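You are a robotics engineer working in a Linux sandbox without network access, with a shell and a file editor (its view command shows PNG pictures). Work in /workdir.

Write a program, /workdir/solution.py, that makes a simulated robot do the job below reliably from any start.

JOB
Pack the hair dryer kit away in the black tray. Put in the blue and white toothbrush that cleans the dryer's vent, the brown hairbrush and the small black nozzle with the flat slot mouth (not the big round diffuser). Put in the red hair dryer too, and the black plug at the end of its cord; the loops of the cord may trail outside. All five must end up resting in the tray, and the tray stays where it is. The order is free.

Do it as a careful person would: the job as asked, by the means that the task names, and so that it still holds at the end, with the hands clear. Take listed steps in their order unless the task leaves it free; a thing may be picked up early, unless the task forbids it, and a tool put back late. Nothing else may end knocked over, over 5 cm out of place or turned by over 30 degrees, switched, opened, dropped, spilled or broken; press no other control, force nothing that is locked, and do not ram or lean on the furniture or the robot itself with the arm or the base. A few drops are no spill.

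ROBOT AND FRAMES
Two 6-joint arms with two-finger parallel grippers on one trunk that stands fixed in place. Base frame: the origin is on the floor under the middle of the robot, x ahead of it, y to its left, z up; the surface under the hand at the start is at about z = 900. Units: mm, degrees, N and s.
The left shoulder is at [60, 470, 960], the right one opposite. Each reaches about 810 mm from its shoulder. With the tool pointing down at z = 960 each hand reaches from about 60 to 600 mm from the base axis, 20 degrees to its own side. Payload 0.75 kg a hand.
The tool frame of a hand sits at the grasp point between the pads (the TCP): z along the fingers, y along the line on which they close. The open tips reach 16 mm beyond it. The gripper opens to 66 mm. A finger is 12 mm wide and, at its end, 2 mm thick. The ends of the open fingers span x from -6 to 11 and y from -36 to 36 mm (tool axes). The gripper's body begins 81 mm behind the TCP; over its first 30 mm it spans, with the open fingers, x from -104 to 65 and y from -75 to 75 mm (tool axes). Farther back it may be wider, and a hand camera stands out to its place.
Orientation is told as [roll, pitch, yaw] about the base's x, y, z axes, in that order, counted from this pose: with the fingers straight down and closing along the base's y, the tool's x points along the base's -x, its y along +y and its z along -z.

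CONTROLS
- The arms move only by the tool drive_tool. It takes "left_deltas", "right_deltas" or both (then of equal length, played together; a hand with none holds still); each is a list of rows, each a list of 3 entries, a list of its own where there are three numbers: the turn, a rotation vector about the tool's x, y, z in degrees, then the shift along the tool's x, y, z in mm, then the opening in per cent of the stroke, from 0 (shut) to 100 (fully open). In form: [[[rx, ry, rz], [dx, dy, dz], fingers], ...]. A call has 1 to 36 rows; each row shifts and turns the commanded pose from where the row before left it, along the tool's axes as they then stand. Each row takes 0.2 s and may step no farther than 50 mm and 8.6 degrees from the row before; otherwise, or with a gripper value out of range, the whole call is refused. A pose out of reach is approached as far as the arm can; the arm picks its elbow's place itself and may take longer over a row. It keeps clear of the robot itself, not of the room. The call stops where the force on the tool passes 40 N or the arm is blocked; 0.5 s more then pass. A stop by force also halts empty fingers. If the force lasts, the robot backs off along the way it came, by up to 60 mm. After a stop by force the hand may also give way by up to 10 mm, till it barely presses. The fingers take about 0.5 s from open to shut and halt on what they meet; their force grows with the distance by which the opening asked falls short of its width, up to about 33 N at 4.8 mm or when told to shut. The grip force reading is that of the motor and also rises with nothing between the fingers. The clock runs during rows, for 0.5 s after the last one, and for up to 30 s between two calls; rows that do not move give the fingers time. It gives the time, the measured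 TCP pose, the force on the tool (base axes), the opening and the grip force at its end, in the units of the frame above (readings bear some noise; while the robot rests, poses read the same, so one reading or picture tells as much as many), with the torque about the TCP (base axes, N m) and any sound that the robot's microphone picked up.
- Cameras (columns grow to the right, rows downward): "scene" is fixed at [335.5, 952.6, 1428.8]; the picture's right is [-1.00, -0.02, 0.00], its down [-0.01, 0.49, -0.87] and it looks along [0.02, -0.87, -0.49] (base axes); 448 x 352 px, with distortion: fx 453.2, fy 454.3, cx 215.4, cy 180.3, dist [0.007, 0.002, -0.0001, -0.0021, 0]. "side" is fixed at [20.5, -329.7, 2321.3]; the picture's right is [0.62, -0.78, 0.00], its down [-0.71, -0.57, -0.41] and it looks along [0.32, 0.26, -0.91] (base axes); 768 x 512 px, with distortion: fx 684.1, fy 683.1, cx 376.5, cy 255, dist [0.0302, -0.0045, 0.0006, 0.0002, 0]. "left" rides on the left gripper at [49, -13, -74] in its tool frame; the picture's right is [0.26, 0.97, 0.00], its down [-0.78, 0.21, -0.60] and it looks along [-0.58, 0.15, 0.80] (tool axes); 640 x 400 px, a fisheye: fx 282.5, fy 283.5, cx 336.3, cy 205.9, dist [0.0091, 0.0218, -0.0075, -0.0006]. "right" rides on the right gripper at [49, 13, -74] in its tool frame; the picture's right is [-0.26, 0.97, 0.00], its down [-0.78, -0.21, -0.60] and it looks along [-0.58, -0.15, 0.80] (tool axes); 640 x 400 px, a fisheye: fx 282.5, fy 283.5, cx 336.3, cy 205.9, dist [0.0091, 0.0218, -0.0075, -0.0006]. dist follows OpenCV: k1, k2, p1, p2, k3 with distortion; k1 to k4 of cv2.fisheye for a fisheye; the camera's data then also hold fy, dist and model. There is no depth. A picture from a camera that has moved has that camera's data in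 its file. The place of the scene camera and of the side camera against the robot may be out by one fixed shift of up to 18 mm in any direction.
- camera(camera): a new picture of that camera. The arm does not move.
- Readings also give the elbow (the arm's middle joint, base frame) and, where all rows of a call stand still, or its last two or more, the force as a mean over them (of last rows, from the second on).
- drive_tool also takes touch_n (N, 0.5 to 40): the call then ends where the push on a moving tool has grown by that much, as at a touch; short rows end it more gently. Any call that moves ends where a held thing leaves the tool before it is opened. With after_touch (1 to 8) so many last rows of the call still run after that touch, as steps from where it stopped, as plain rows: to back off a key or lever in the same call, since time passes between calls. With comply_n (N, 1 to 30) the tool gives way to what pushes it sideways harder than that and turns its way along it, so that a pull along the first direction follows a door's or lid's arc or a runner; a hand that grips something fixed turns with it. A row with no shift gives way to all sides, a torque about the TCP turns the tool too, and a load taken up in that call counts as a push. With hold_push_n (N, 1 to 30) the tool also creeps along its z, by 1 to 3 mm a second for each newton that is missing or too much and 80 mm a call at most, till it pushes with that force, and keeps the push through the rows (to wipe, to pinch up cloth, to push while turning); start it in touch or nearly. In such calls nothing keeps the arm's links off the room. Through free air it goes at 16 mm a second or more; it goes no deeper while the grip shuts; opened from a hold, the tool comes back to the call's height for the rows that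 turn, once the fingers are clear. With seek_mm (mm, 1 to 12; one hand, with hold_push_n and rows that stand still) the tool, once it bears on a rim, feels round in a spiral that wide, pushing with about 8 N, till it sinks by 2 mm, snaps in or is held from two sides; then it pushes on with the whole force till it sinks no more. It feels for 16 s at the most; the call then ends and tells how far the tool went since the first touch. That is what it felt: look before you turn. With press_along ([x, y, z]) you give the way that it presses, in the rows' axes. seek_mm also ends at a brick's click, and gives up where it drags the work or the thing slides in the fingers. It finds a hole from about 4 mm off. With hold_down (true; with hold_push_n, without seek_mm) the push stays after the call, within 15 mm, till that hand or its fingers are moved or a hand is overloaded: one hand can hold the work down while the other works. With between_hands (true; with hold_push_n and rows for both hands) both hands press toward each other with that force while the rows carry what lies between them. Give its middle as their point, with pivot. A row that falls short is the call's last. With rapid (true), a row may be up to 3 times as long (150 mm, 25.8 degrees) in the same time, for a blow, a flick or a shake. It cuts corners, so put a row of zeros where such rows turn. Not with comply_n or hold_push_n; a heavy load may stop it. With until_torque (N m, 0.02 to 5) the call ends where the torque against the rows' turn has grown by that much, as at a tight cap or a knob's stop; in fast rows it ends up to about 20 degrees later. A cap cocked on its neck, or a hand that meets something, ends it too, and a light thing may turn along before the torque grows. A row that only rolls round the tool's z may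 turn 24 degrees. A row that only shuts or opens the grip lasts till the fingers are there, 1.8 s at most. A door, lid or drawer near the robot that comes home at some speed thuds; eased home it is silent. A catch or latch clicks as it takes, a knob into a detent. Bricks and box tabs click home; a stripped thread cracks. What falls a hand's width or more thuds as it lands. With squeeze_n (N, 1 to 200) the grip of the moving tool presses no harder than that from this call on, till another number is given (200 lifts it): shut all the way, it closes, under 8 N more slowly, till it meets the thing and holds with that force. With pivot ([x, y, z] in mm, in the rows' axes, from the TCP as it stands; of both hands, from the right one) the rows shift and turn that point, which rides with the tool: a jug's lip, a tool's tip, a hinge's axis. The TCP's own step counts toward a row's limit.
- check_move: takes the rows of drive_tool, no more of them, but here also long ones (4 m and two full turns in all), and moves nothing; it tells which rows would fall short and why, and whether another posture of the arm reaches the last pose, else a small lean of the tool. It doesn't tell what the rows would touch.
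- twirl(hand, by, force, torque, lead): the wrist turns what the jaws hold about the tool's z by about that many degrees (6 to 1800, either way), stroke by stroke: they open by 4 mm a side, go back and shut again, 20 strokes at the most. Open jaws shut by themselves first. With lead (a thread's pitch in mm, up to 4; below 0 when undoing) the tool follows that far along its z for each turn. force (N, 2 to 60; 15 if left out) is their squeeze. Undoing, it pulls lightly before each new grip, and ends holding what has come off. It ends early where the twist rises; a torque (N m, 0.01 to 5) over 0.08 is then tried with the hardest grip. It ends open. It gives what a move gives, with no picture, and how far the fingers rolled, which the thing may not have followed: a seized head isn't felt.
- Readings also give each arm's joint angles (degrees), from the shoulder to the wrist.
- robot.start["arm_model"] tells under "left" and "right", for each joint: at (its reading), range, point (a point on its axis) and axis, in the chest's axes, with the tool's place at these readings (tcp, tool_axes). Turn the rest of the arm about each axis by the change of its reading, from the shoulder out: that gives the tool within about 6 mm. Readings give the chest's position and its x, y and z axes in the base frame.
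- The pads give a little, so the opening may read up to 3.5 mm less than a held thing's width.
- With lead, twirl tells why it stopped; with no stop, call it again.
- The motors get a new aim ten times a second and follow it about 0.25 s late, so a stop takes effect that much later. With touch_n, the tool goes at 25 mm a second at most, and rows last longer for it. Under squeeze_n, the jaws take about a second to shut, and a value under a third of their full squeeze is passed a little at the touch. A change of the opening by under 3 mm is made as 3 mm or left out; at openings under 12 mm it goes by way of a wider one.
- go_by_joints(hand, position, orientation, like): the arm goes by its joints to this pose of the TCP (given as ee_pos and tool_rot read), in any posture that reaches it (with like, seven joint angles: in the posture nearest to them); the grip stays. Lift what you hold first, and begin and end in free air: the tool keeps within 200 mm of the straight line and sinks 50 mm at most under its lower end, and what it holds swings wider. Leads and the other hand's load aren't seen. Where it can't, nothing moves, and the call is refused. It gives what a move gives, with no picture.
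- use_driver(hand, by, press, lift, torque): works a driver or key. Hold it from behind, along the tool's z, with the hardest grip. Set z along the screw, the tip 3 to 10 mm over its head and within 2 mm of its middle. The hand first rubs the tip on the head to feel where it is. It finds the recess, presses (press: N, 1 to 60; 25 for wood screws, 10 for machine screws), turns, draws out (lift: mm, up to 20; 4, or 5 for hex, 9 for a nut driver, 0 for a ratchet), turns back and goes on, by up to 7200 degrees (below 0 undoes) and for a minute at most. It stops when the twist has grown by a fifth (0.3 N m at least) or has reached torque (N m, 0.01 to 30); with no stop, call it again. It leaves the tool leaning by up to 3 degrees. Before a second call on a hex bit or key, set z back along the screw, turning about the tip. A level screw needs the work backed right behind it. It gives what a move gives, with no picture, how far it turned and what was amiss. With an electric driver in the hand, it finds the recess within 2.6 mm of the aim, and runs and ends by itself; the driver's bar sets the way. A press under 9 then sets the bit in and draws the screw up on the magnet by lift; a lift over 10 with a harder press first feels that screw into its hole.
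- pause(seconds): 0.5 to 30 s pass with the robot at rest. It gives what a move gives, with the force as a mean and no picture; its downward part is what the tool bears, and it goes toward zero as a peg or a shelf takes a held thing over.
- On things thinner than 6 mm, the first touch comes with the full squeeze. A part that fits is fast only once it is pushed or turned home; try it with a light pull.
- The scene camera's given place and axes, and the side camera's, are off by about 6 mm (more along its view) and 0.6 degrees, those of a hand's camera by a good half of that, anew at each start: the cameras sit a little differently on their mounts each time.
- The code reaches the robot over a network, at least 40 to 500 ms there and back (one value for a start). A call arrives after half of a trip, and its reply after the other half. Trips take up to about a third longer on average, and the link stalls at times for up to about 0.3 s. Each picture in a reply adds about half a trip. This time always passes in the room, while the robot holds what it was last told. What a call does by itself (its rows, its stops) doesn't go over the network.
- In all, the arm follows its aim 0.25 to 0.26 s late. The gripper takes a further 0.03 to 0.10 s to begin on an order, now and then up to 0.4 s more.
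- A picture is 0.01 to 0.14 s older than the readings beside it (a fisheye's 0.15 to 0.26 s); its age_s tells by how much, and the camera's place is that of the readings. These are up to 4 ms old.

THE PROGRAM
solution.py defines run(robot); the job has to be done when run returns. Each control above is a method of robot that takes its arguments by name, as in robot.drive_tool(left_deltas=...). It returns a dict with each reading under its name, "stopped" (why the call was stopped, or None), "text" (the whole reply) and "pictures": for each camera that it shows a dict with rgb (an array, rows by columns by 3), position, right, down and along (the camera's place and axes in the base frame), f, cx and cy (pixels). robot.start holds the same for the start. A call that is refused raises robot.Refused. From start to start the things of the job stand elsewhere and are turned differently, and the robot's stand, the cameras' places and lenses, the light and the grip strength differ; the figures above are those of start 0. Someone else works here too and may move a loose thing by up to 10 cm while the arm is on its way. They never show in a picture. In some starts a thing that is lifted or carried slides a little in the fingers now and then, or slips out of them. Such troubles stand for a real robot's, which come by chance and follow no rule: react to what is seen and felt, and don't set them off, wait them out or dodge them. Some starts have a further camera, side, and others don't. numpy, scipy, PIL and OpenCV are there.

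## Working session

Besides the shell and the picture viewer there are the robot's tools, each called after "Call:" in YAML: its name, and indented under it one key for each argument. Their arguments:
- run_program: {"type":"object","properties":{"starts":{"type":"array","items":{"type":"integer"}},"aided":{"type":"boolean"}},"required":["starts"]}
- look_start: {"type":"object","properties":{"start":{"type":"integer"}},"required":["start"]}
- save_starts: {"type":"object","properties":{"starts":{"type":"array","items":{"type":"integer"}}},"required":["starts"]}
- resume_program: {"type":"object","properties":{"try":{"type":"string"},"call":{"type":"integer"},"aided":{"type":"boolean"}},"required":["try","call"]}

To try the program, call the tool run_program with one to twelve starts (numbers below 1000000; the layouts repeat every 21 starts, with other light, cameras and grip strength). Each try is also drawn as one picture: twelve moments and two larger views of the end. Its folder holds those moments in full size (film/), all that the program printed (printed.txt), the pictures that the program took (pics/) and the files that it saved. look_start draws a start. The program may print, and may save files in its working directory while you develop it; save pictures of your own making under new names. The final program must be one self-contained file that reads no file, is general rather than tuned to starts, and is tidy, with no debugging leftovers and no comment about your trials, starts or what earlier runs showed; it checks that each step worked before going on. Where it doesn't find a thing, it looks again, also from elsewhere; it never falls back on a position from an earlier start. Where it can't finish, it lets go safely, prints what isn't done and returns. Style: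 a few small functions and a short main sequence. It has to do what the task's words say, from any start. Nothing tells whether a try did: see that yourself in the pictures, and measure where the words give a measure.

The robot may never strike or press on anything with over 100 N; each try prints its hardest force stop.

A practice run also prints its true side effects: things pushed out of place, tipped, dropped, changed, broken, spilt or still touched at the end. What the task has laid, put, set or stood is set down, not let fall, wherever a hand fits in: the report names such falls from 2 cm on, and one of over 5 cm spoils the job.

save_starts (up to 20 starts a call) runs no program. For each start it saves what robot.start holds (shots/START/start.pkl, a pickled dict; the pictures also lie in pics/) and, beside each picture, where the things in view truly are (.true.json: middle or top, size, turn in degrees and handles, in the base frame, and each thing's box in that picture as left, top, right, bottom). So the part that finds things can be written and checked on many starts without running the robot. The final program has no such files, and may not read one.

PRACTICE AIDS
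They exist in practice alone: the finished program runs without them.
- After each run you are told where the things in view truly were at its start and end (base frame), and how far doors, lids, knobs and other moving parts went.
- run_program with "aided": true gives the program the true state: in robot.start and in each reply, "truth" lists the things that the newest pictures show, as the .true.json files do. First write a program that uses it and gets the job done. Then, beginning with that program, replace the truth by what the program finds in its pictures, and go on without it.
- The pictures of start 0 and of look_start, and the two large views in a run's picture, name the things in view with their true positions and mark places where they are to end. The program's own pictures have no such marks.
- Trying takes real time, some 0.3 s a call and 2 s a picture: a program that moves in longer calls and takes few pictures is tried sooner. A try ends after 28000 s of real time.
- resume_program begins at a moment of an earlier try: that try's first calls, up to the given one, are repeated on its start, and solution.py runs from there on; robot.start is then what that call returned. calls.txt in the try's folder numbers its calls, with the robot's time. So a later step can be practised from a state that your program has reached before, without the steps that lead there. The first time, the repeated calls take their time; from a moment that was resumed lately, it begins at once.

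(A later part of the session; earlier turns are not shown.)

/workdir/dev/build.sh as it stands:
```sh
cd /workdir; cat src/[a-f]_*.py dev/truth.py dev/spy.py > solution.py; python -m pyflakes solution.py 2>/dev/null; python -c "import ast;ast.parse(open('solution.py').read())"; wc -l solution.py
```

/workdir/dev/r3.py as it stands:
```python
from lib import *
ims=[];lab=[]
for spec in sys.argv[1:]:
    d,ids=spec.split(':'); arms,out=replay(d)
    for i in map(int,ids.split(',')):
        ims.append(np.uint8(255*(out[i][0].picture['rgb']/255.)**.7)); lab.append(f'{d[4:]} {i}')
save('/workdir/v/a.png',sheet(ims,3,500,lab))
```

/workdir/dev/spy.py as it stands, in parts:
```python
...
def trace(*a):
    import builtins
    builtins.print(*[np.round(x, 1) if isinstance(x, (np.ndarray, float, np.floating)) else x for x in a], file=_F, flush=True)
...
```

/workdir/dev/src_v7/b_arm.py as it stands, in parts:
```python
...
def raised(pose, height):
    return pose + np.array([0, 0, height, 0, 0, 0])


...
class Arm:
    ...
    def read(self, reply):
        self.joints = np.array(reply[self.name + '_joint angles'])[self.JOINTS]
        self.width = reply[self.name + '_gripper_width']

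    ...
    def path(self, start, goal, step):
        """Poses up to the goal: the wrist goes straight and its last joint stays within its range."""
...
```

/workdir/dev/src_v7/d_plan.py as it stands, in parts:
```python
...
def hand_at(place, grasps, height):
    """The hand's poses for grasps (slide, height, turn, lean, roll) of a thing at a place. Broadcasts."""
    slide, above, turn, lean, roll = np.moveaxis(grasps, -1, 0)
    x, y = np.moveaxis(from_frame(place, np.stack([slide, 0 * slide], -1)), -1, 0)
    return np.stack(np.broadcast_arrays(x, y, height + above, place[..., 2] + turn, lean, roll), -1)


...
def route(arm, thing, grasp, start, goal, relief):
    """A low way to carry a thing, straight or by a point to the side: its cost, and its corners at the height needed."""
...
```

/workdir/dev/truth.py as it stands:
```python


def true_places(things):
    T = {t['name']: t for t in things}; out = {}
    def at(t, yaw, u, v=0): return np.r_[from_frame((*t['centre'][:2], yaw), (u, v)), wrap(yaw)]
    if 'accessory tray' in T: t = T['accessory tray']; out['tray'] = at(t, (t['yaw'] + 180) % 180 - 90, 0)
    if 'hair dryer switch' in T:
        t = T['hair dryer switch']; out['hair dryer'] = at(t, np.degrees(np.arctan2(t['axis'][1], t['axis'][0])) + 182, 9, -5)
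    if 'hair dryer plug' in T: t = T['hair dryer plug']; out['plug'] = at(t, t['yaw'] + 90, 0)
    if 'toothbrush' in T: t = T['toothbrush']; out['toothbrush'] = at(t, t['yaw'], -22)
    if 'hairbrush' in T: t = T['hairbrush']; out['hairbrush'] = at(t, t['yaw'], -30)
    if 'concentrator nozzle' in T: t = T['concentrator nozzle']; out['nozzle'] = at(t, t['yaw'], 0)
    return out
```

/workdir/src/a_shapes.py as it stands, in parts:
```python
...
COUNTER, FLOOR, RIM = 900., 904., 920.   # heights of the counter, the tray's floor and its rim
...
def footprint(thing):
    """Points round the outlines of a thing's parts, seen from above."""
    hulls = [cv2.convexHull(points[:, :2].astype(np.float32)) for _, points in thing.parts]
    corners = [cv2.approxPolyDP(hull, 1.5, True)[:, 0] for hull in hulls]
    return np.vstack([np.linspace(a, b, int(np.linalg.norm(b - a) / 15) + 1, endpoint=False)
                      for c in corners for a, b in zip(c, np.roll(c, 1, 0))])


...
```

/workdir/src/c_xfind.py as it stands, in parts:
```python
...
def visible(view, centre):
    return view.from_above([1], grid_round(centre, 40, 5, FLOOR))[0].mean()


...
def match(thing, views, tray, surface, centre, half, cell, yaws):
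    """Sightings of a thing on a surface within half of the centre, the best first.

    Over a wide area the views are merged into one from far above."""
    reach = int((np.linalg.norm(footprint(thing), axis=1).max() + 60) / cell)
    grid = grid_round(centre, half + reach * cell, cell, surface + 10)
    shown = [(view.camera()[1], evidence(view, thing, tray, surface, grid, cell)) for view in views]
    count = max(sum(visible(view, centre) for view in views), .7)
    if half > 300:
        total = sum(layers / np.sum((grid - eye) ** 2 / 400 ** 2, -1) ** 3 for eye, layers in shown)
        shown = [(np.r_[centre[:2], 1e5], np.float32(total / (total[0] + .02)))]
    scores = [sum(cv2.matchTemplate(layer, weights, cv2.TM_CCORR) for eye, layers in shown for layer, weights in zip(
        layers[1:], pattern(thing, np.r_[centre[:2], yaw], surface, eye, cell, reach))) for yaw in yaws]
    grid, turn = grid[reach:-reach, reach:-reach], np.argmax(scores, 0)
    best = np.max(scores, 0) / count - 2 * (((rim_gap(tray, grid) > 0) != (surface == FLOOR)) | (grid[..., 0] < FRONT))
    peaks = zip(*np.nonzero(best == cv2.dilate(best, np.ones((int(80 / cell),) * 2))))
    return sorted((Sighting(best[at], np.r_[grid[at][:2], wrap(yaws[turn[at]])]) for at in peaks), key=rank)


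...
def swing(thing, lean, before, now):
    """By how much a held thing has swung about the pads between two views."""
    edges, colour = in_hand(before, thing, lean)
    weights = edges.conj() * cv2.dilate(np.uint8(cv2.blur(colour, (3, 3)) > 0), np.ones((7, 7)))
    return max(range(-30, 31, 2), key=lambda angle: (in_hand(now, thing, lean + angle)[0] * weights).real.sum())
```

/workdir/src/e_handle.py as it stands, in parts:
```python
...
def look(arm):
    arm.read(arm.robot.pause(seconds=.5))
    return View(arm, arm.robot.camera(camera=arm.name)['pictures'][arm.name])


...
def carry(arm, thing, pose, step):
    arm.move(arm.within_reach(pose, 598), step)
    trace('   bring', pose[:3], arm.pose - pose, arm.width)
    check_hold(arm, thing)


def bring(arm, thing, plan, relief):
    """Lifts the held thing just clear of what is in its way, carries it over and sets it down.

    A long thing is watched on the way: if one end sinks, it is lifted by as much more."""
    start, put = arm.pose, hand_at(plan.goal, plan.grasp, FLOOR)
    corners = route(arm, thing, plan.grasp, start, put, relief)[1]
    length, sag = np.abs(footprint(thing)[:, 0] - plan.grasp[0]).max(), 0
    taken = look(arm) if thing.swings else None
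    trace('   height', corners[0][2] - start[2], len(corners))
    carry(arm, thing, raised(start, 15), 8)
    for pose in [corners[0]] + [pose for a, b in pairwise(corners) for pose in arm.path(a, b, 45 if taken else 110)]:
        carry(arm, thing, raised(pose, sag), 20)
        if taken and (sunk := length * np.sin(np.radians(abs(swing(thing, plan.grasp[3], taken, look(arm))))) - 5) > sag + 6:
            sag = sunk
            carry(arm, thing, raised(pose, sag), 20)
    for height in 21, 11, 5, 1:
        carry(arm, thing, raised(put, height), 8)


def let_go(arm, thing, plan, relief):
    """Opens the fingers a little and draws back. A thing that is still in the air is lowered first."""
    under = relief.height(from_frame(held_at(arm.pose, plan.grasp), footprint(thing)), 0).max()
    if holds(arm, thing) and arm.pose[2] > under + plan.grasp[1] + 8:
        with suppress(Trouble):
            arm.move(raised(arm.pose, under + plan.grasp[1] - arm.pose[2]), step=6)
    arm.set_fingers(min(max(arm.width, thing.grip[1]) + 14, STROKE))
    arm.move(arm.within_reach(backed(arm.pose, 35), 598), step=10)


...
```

View /workdir/v/a.png

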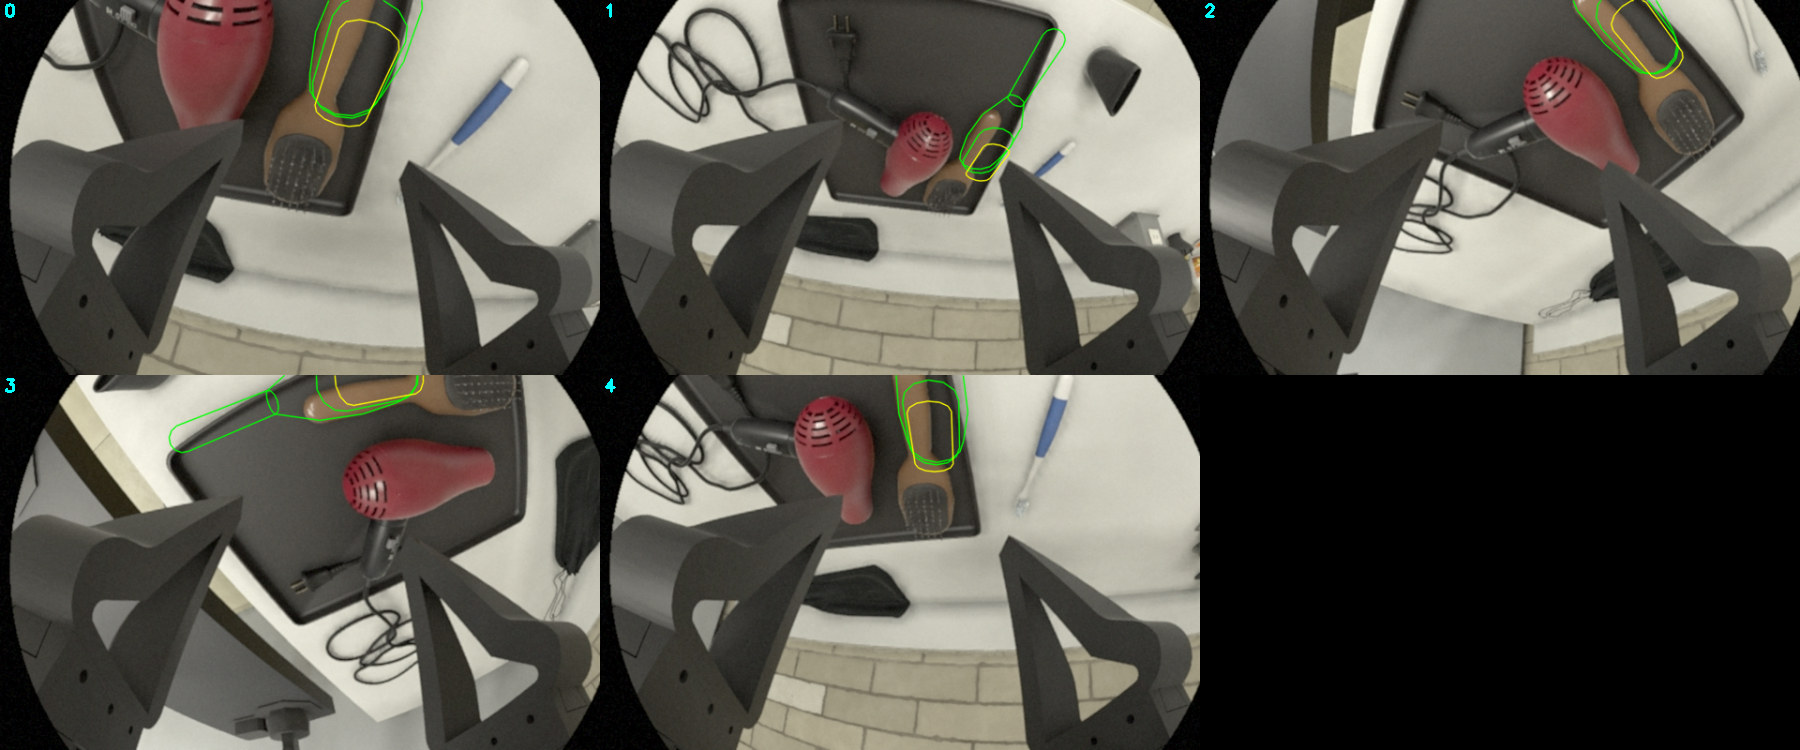

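```bash
cd /workdir/dev; cat k6.py; cat k5.py | head -40
```

```text
"""replay of the follow calls of logged runs: true and false scores"""
from lib import *
from multiprocessing import Pool
import os,re
names=sys.argv[1].split(','); TH={t.name.split()[-1]:t for t in KIT}
exec(os.environ.get('X',''))
def calls(d):
    run=[]; group=single=None; insurvey=True; out=[]; kind=None
    for l in open(f'/workdir/runs/{d}/trace.txt'):
        w=l.split()
        if w[0]=='look': run.append(int(w[1])); insurvey=False; continue
        if w[0]=='survey': insurvey=True; run=[]
        if w[0]=='PLAN': kind='aim'
        if w[0]=='tray' and run: group=run[-5:]; run=[]; kind='insp'
        if w[0]=='note' and not insurvey:
            n=w[2] if w[1]=='hair' else w[1]
            if run: out.append((n,'aim' if kind=='aim' else 'peek',run[-2:] if kind!='aim' else run[-1:]))
            elif group: out.append((n,'insp',group))
        run=[]
    return out
def one(d):
    arms,out=replay(d); rng=np.random.default_rng(0); rows=[]
    tray0=fit_tray([v for v,P in out[:20]],out[0][1]['tray'],ERR/1e3)[0]; off=tray0-out[0][1]['tray']; c0=out[0][1]['tray']
    def conv(p): return np.r_[from_frame(tray0,to_frame(c0,p[:2])),p[2]+off[2]]
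    for n,kind,ids in calls(d):
        if n not in names or kind not in os.environ.get('K','aim insp peek'): continue
        th=TH[n]; P=out[ids[-1]][1]; tray=conv(P['tray']); t=conv(P[th.name]); views=[out[k][0] for k in ids]
        exp=t+rng.uniform(-1,1,3)*[6,6,6]
        S=[s for s in locate(th,views,tray,exp,100) if not mistaken(th,s.place,[(o,conv(P[o.name])) for o in KIT if o is not th and (th is PLUG or o is not PLUG)])]
        ok=lambda s: np.linalg.norm(dif(s.place,t,th)[:2])<(16 if th is DRYER else 12) and abs(dif(s.place,t,th)[2])<(25 if th is not NOZZLE else 91)
        T=max([s for s in S if ok(s)],default=None,key=first); F=max([s for s in S if not ok(s)],default=None,key=first)
        rows.append((n,kind+(' in' if rim_gap(tray,t[:2])>0 else ' out'),T.score if T else 0,F.score if F else 0,dif(T.place,t,th) if T else np.full(3,np.nan),
            f"{n} {kind} {d[9:]} {ids[0]:3d} T {T.score if T else 0:.2f} {dif(T.place,t,th).round() if T else ''} F {F.score if F else 0:.2f} {dif(F.place,t,th).round() if F else ''}".replace('. ',' ').replace('.]',']').replace('  ',' ')))
    return rows
if __name__=='__main__':
    ds=[os.path.basename(p) for a in sys.argv[2:] for p in sorted(glob.glob('/workdir/runs/'+a))]
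    R=[x for r in Pool(2).map(one,ds,1) for x in r]
    for key in sorted({r[:2] for r in R}):
        Q=[r for r in R if r[:2]==key]; T,F=np.array([r[2:4] for r in Q]).T; E=np.array([r[4] for r in Q])
        print(*key,len(Q),'bad',(T<=F).sum(),'T',np.percentile(T,[0,10,50]).round(2)*100,'F',np.percentile(F,[50,90,100]).round(2)*100,'margin',np.percentile(T-F,[0,10,50]).round(2)*100,'err',np.nanmean(E,0),np.nanstd(E,0))
        for r in sorted(Q,key=lambda r:r[2]-r[3])[:int(os.environ.get('W',0))]: print('    ',r[-1])
"""follow on single close views: true and false scores"""
from lib import *
from multiprocessing import Pool
import os
name=sys.argv[1]; th={t.name:t for t in KIT}[name]
exec(os.environ.get('X',''))
def one(d):
    arms,out=replay(d); rng=np.random.default_rng(0); rows=[]
    tray0=fit_tray([v for v,P in out[:20]],out[0][1]['tray'],ERR/1e3)[0]; off=tray0-out[0][1]['tray']; c0=out[0][1]['tray']
    def conv(p): return np.r_[from_frame(tray0,to_frame(c0,p[:2])),p[2]+off[2]]
    C=[]
    for i,(v,P) in enumerate(out):
        tray=conv(P['tray']); t=conv(P[name]); e=v.camera()[1]-np.r_[t[:2],910]
        if np.linalg.norm(e)<float(os.environ.get('D',270)) and e[2]>150 and e[2]>1.1*np.linalg.norm(e[:2]) and visible(v,t)>.9 and (rim_gap(tray,t[:2])>0)==(os.environ.get('IN','1')=='1'): C.append((i,v,P,tray,t,e))
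    n=int(os.environ.get('N',8))
    for i,v,P,tray,t,e in C[::max(1,len(C)//n)][:n]:
        exp=t+rng.uniform(-1,1,3)*[40,40,40]
        S=[s for s in locate(th,[v],tray,exp,90) if not mistaken(th,s.place,[(o,conv(P[o.name])) for o in KIT if o is not th and (th is PLUG or o is not PLUG)])]
        ok=lambda s: np.linalg.norm(dif(s.place,t,th)[:2])<12 and abs(dif(s.place,t,th)[2])<(25 if th is not NOZZLE else 91)
        T=max([s for s in S if ok(s)],default=None,key=first); F=max([s for s in S if not ok(s)],default=None,key=first)
        rows.append((T.score if T else 0,F.score if F else 0,dif(T.place,t,th) if T else np.full(3,np.nan),f"{d[9:]} {i:3d} {e.round()} T {T.score if T else 0:.2f} {dif(T.place,t,th).round() if T else ''} F {F.score if F else 0:.2f} {dif(F.place,t,th).round() if F else ''} {'BAD' if not T or F and F.score>T.score else ''}".replace('. ',' ').replace('.]',']').replace('  ',' ')))
    return rows
if __name__=='__main__':
    ds=[os.path.basename(p) for a in sys.argv[2:] for p in sorted(glob.glob('/workdir/runs/'+a))]
    R=[x for r in Pool(2).map(one,ds) for x in r]
    if not os.environ.get('Q'): print('\n'.join(r[-1] for r in R))
    T,F=np.array([r[:2] for r in R]).T; E=np.array([r[2] for r in R])
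    print(len(R),'bad',(T<=F).sum(),'T',np.percentile(T,[0,10,50])*100,'F',np.percentile(F,[50,90,100])*100,'margin',np.percentile(T-F,[0,10,50])*100,'err',np.nanmean(E,0),np.nanstd(E,0))
```

```bash
cd /workdir/dev; export OMP_NUM_THREADS=1; time K=insp W=3 python k6.py hairbrush,toothbrush '020_*' '021_*' '016_start15*'
python - <<'EOF'
def sub(f,a,b):
    s=open(f).read(); assert s.count(a)==1,(f,a,s.count(a)); open(f,'w').write(s.replace(a,b))
f='/workdir/src/c_xfind.py'
sub(f,"count = max(sum(visible(view, centre) for view in views), .7)","count = sum(max(visible(view, centre), .7) for view in views)")
f='/workdir/src/e_handle.py'
s=open(f).read()
a=s.index('def bring('); b=s.index('def let_go(')
s=s[:a]+'''def bring(arm, thing, plan, relief):
    """Lifts the held thing just clear of what is in its way, carries it over and sets it down.

    A long thing is watched on the way: if one end sinks, the hand goes higher by as much."""
    start, put = arm.pose, hand_at(plan.goal, plan.grasp, FLOOR)
    corners = route(arm, thing, plan.grasp, start, put, relief)[1]
    taken, length, extra = thing.swings and look(arm), np.abs(footprint(thing)[:, 0] - plan.grasp[0]).max(), 0
    trace('   height', corners[0][2] - start[2], len(corners))
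    carry(arm, thing, raised(start, 15), 8)
    for pose in [corners[0]] + [pose for a, b in pairwise(corners) for pose in arm.path(a, b, 45 if taken else 110)]:
        carry(arm, thing, raised(pose, extra), 20)
        if taken:
            sunk = length * np.sin(np.radians(swing(thing, plan.grasp[3], taken, look(arm))))
            if (needed := min(abs(sunk), pose[2] - start[2]) - 8) > extra + 4:
                extra = needed
                carry(arm, thing, raised(pose, extra), 20)
    for height in 21, 11, 5, 1:
        carry(arm, thing, raised(put, height), 8)


'''+s[b:]
open(f,'w').write(s)
EOF
time K=insp W=3 python k6.py hairbrush,toothbrush '020_*' '021_*' '016_start15*'
```

```text
hairbrush insp in 73 bad 3 T [11. 63. 74.] F [38. 51. 80.] margin [-14.  15.  34.] err [-5.9  0.1  0.4] [2.2 0.8 0.8]
     hairbrush insp 172 48 T 0.11 [-5 -2 -1] F 0.25 [ 20  90 -138]
     hairbrush insp 169 52 T 0.74 [-7 1 0] F 0.79 [-108  20  -2]
     hairbrush insp 168 38 T 0.79 [-6 0 -0] F 0.80 [-117  15  2]
hairbrush insp out 7 bad 0 T [45. 51. 59.] F [33. 38. 40.] margin [ 5. 14. 28.] err [-0.9 -0.4  0.1] [3.4 1.6 0.9]
     hairbrush insp 159 172 T 0.45 [-0 -1 -0] F 0.40 [ 61  72 -168]
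     hairbrush insp 159 163 T 0.54 [2 2 2] F 0.35 [ 133  55 -146]
     hairbrush insp 159 155 T 0.59 [ 1 1 -0] F 0.33 [ -29  -1 -178]
toothbrush insp in 47 bad 5 T [ 79.  89. 102.] F [ 71.  93. 128.] margin [-34.   7.  29.] err [-4.4  0.1 -0.2] [2.  1.5 0.7]
     toothbrush insp 168 54 T 0.93 [-2 -0 1] F 1.28 [-90  5 -3]
     toothbrush insp 176 54 T 1.08 [-2 1 0] F 1.26 [-69 16 -11]
     toothbrush insp 151 74 T 0.90 [-6 -2 -2] F 0.93 [ 95 -21 164]
toothbrush insp out 12 bad 5 T [-160.    6.   72.] F [66. 78. 98.] margin [-208.  -38.    3.] err [-1.7 -0.8 -1.4] [3.6 2.5 4.3]
     toothbrush insp 176 30 T -1.60 [-5 -3 1] F 0.48 [-17 -1  6]
     toothbrush insp 155 30 T 0.00 F 0.40 [-13 115 -14]
     toothbrush insp 151 22 T 0.61 [-7 1 2] F 0.77 [-30  2 169]
Still running in the background as job /tmp/bash_jobs.1000/b643cacd1883 (pid 8860).
real	6m18.362s
user	11m33.021s
sys	0m11.594s
```

```bash
tail -n 16 /tmp/bash_jobs.1000/b643cacd1883/stdout
```

```text
hairbrush insp in 73 bad 1 T [10. 63. 74.] F [35. 39. 44.] margin [-8. 26. 38.] err [-5.9  0.1  0.4] [2.2 0.8 0.8]
     hairbrush insp 172 48 T 0.10 [-5 -2 -1] F 0.19 [-68 -48 80]
     hairbrush insp 159 181 T 0.64 [-2 -2 -0] F 0.41 [ -30  -4 -169]
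     hairbrush insp 179 46 T 0.63 [-3 -1 0] F 0.40 [ -31  -1 -178]
hairbrush insp out 7 bad 0 T [45. 47. 58.] F [32. 34. 35.] margin [12. 15. 30.] err [-0.9 -0.4  0.1] [3.4 1.6 0.9]
     hairbrush insp 159 172 T 0.45 [-0 -1 -0] F 0.33 [ -31  -2 -178]
     hairbrush insp 159 163 T 0.49 [2 2 2] F 0.32 [ -28  -0 -178]
     hairbrush insp 159 155 T 0.53 [ 1 1 -0] F 0.30 [ -29  -1 -178]
toothbrush insp in 47 bad 0 T [ 79.  88. 100.] F [67. 73. 76.] margin [17. 23. 32.] err [-4.3  0.1 -0.2] [2.1 1.5 0.7]
     toothbrush insp 151 74 T 0.90 [-6 -2 -2] F 0.73 [ 15  -1 -180]
     toothbrush insp 159 155 T 0.88 [-7 -1 -0] F 0.66 [ -15  -2 -178]
     toothbrush insp 169 79 T 0.91 [-5 -0 -1] F 0.69 [ 12 -1 179]
toothbrush insp out 12 bad 4 T [-160.    5.   69.] F [66. 76. 78.] margin [-208.  -37.    5.] err [-1.5 -0.8 -1.4] [3.8 2.5 4.4]
     toothbrush insp 176 30 T -1.60 [-5 -3 1] F 0.48 [-17 -1  6]
     toothbrush insp 155 30 T 0.00 F 0.39 [-14 -1  5]
     toothbrush insp 151 22 T 0.61 [-7 1 2] F 0.77 [-30  2 169]
```

```bash
cd /workdir/dev; grep -v "take\|bring\|probe" ../runs/020_start172/trace.txt | awk '/look 36 /{p=1} /look 66 /{p=0} p' | cut -c1-170; python r3.py 020_start172:48,49,50,51,52,53
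```

```text
   look 36 call 158 left [ 523.3  566.7 1017.5 -106.1   16.3   -4.1]
   note hairbrush [ 509.  534. -106.] TRUE [ 509.  527. -106.] | 0.71 [ 509.  534. -106.] 0.70 [ 508.  534. -106.] 0.25 [516. 560.  76.]
   look 37 call 161 left [ 523.1  563.6  979.6 -106.2   15.6   -4.3]
   note hairbrush [ 446.  512. -120.] TRUE [ 439.  506. -119.] | 0.35 [ 446.  512. -120.] 0.30 [426. 466.  66.] 0.17 [596. 428.  98.]
TROUBLE the hairbrush is not where it was
PLAN hairbrush left 11.0 grasp [-15.   22.1   0.   15.   -4. ] goal [555.7 135.7 350.7] [-10.   60.  350.7]
   look 38 call 165 left [ 474.2  546.3 1023.7 -119.9   15.2   -4.6]
   note hairbrush [ 444.  512. -122.] TRUE [ 439.  506. -119.] | 0.61 [ 441.  512. -120.] 0.61 [ 444.  512. -122.] 0.25 [432. 498.  78.]
   look 39 call 168 left [ 463.9  535.7  985.4 -122.1   14.8   -3.5]
   note hairbrush [ 440.  512. -120.] TRUE [ 439.  506. -119.] | 0.65 [ 440.  512. -120.] 0.63 [ 444.  512. -122.] 0.28 [438. 496.  70.]
   width 26.2
   height 36.0 3
   look 40 call 196 left [ 515.7  151.5 1027.9   -9.8   15.1   -3.9]
   look 41 call 199 left [ 395.2   93.8 1113.1   -9.7   20.6    0.1]
   look 42 call 202 left [ 457.8  157.4 1090.5  -74.9   12.     0.2]
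   look 43 call 205 left [ 473.8  163.6 1076.5 -129.9    0.5    9.4]
   look 44 call 208 left [ 526.   206.4 1090.   -30.    25.1    0. ]
   tray [566.3  77.6   1.1] 762 TRUE [567.  77.   1.]
   note hair dryer [514.  -2.  56.] TRUE [516.   1.  56.] | 0.46 [514.  -2.  56.] 0.46 [515.  -2.  56.] 0.28 [ 611.   88. -116.]
   note hairbrush [557. 135.  -7.] TRUE [565. 134.  -8.] | 0.76 [557. 135.  -7.] 0.75 [557. 136.  -8.] 0.31 [540. 139. 158.]
   look 45 call 212 right [ 419.   -41.3 1020.2   50.1    9.    -0.8]
   note plug [441.  -6. 170.] TRUE [440.  -4. 173.] | 0.43 [441.  -6. 170.] 0.43 [441.  -6. 170.] 0.23 [392. -22. -76.]
PLAN hair dryer right 43.5 grasp [  0.  28.   0.  40. -12.] goal [527.2  26.8  61.1] [-40.  -50.   61.1]
   look 46 call 215 right [ 452.2  -58.1 1022.2   56.4   39.6  -12. ]
   note hair dryer [516.   8.  50.] TRUE [516.   1.  56.] | 0.56 [516.   8.  50.] 0.54 [517.   6.  50.] 0.26 [588. -53.  88.]
   look 47 call 218 right [480.4 -17.  981.5  49.5  40.4 -11.8]
   note hair dryer [509.  -4.  56.] TRUE [516.   1.  56.] | 0.51 [531. 103.  -4.] 0.50 [509.  -4.  56.] 0.47 [514.   2.  54.]
   width 33.4
   height 32.0 2
   look 48 call 236 right [ 474.2  -31.9 1027.5   61.2   40.5  -12.7]
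   look 49 call 239 right [ 340.9  -46.9 1110.    10.2   20.4   -0. ]
   look 50 call 242 right [ 394.5  -83.  1090.    74.9   11.9    0.4]
   look 51 call 245 right [ 406.5  -89.3 1077.1  130.1    0.   -10. ]
   look 52 call 248 right [ 484.6  -96.3 1088.1   29.9   24.8   -0.1]
   tray [566.5  76.    0.8] 797 TRUE [567.  77.   1.]
   note hair dryer [536.  39.  54.] TRUE [536.  33.  59.] | 0.50 [536.  39.  54.] 0.47 [535.  36.  55.] 0.33 [604. 101. -74.]
   note hairbrush 0 TRUE [565. 134.  -8.] | 0.25 [ 596.  221. -144.] 0.19 [480. 102.  60.] 0.16 [463. 177. 130.]
   look 53 call 251 right [ 412.7  -36.6 1029.3   51.    10.4   -0.3]
   note plug [430.   4. 172.] TRUE [430.   7. 179.] | 0.44 [430.   4. 172.] 0.35 [433.   2. 168.] 0.24 [532.  18.  46.]
   look 54 call 255 left [ 248.7  380.1 1172.     0.3    5.3    0.8]
   look 55 call 258 left [ 301.   379.6 1168.8   -0.2   27.8    0.3]
   look 56 call 261 left [ 450.6  369.1 1119.1    0.1   31.8   -0.3]
   look 57 call 264 left [ 401.5  260.1 1119.2   90.1    0.3   -0.1]
   look 58 call 267 left [ 329.5  148.7 1117.5  -10.1   15.1    0.5]
   look 59 call 271 right [ 249.3 -379.3 1168.9   -0.2    5.3   -0.6]
   look 60 call 274 right [ 299.9 -379.9 1169.9    0.2   27.9    0. ]
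   look 61 call 277 right [ 452.9 -370.3 1119.7   -0.1   31.8    0.2]
   look 62 call 280 right [ 399.3 -260.4 1118.9  -90.     0.5    0.5]
   look 63 call 283 right [ 328.8 -149.1 1115.9   10.    14.4   -0.9]
   look 64 call 286 right [ 334.3  -42.9 1113.    10.    20.4    0.3]
   look 65 call 289 right [ 392.2  -78.2 1091.8   75.3   12.1   -0.1]
```

View /workdir/v/a.png

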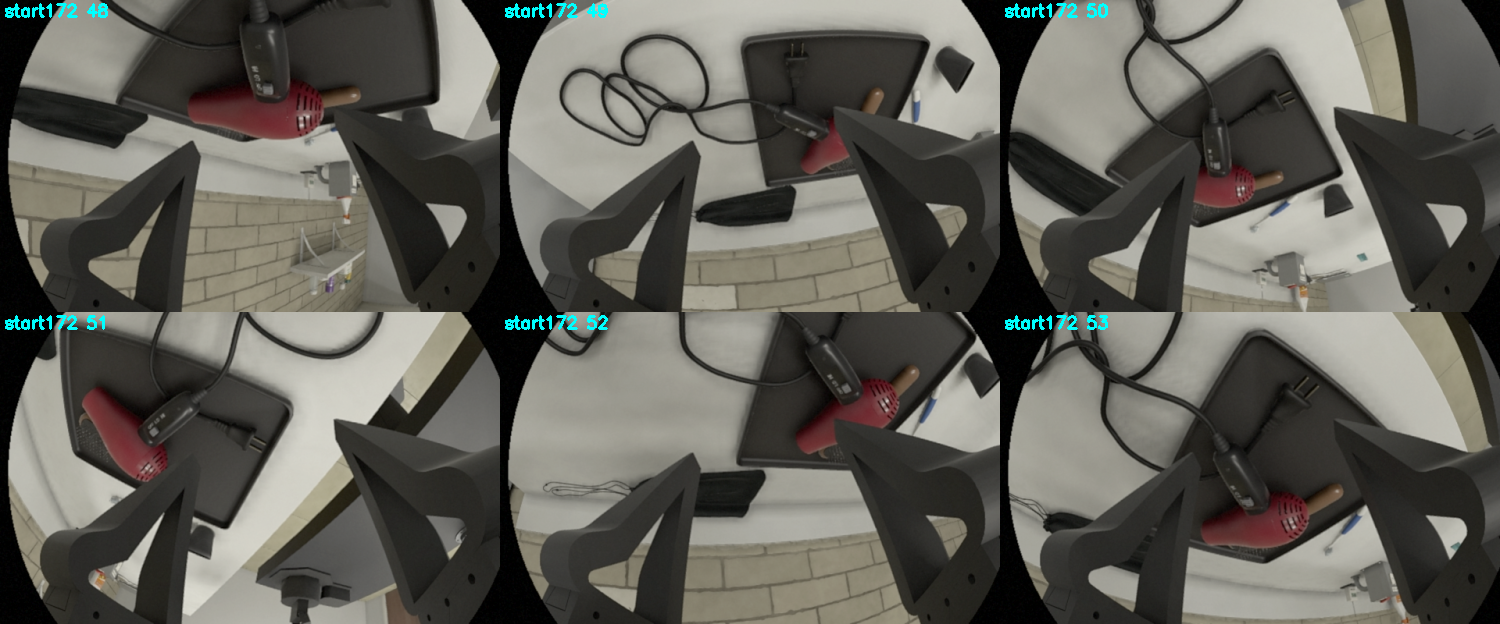

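```bash
cd /workdir; bash dev/build.sh; tail -n 3 solution.py
```

```text
1125 solution.py
        a = arm.robot.drive_tool(**rows, squeeze_n=4 if thing is HAIRBRUSH else 1); b = arm.robot.drive_tool(**rows, squeeze_n=200)
        trace('   weakened', a[arm.name + '_grasp_force'], b[arm.name + '_grasp_force'], a['stopped'], b['stopped'])
    return angle
```

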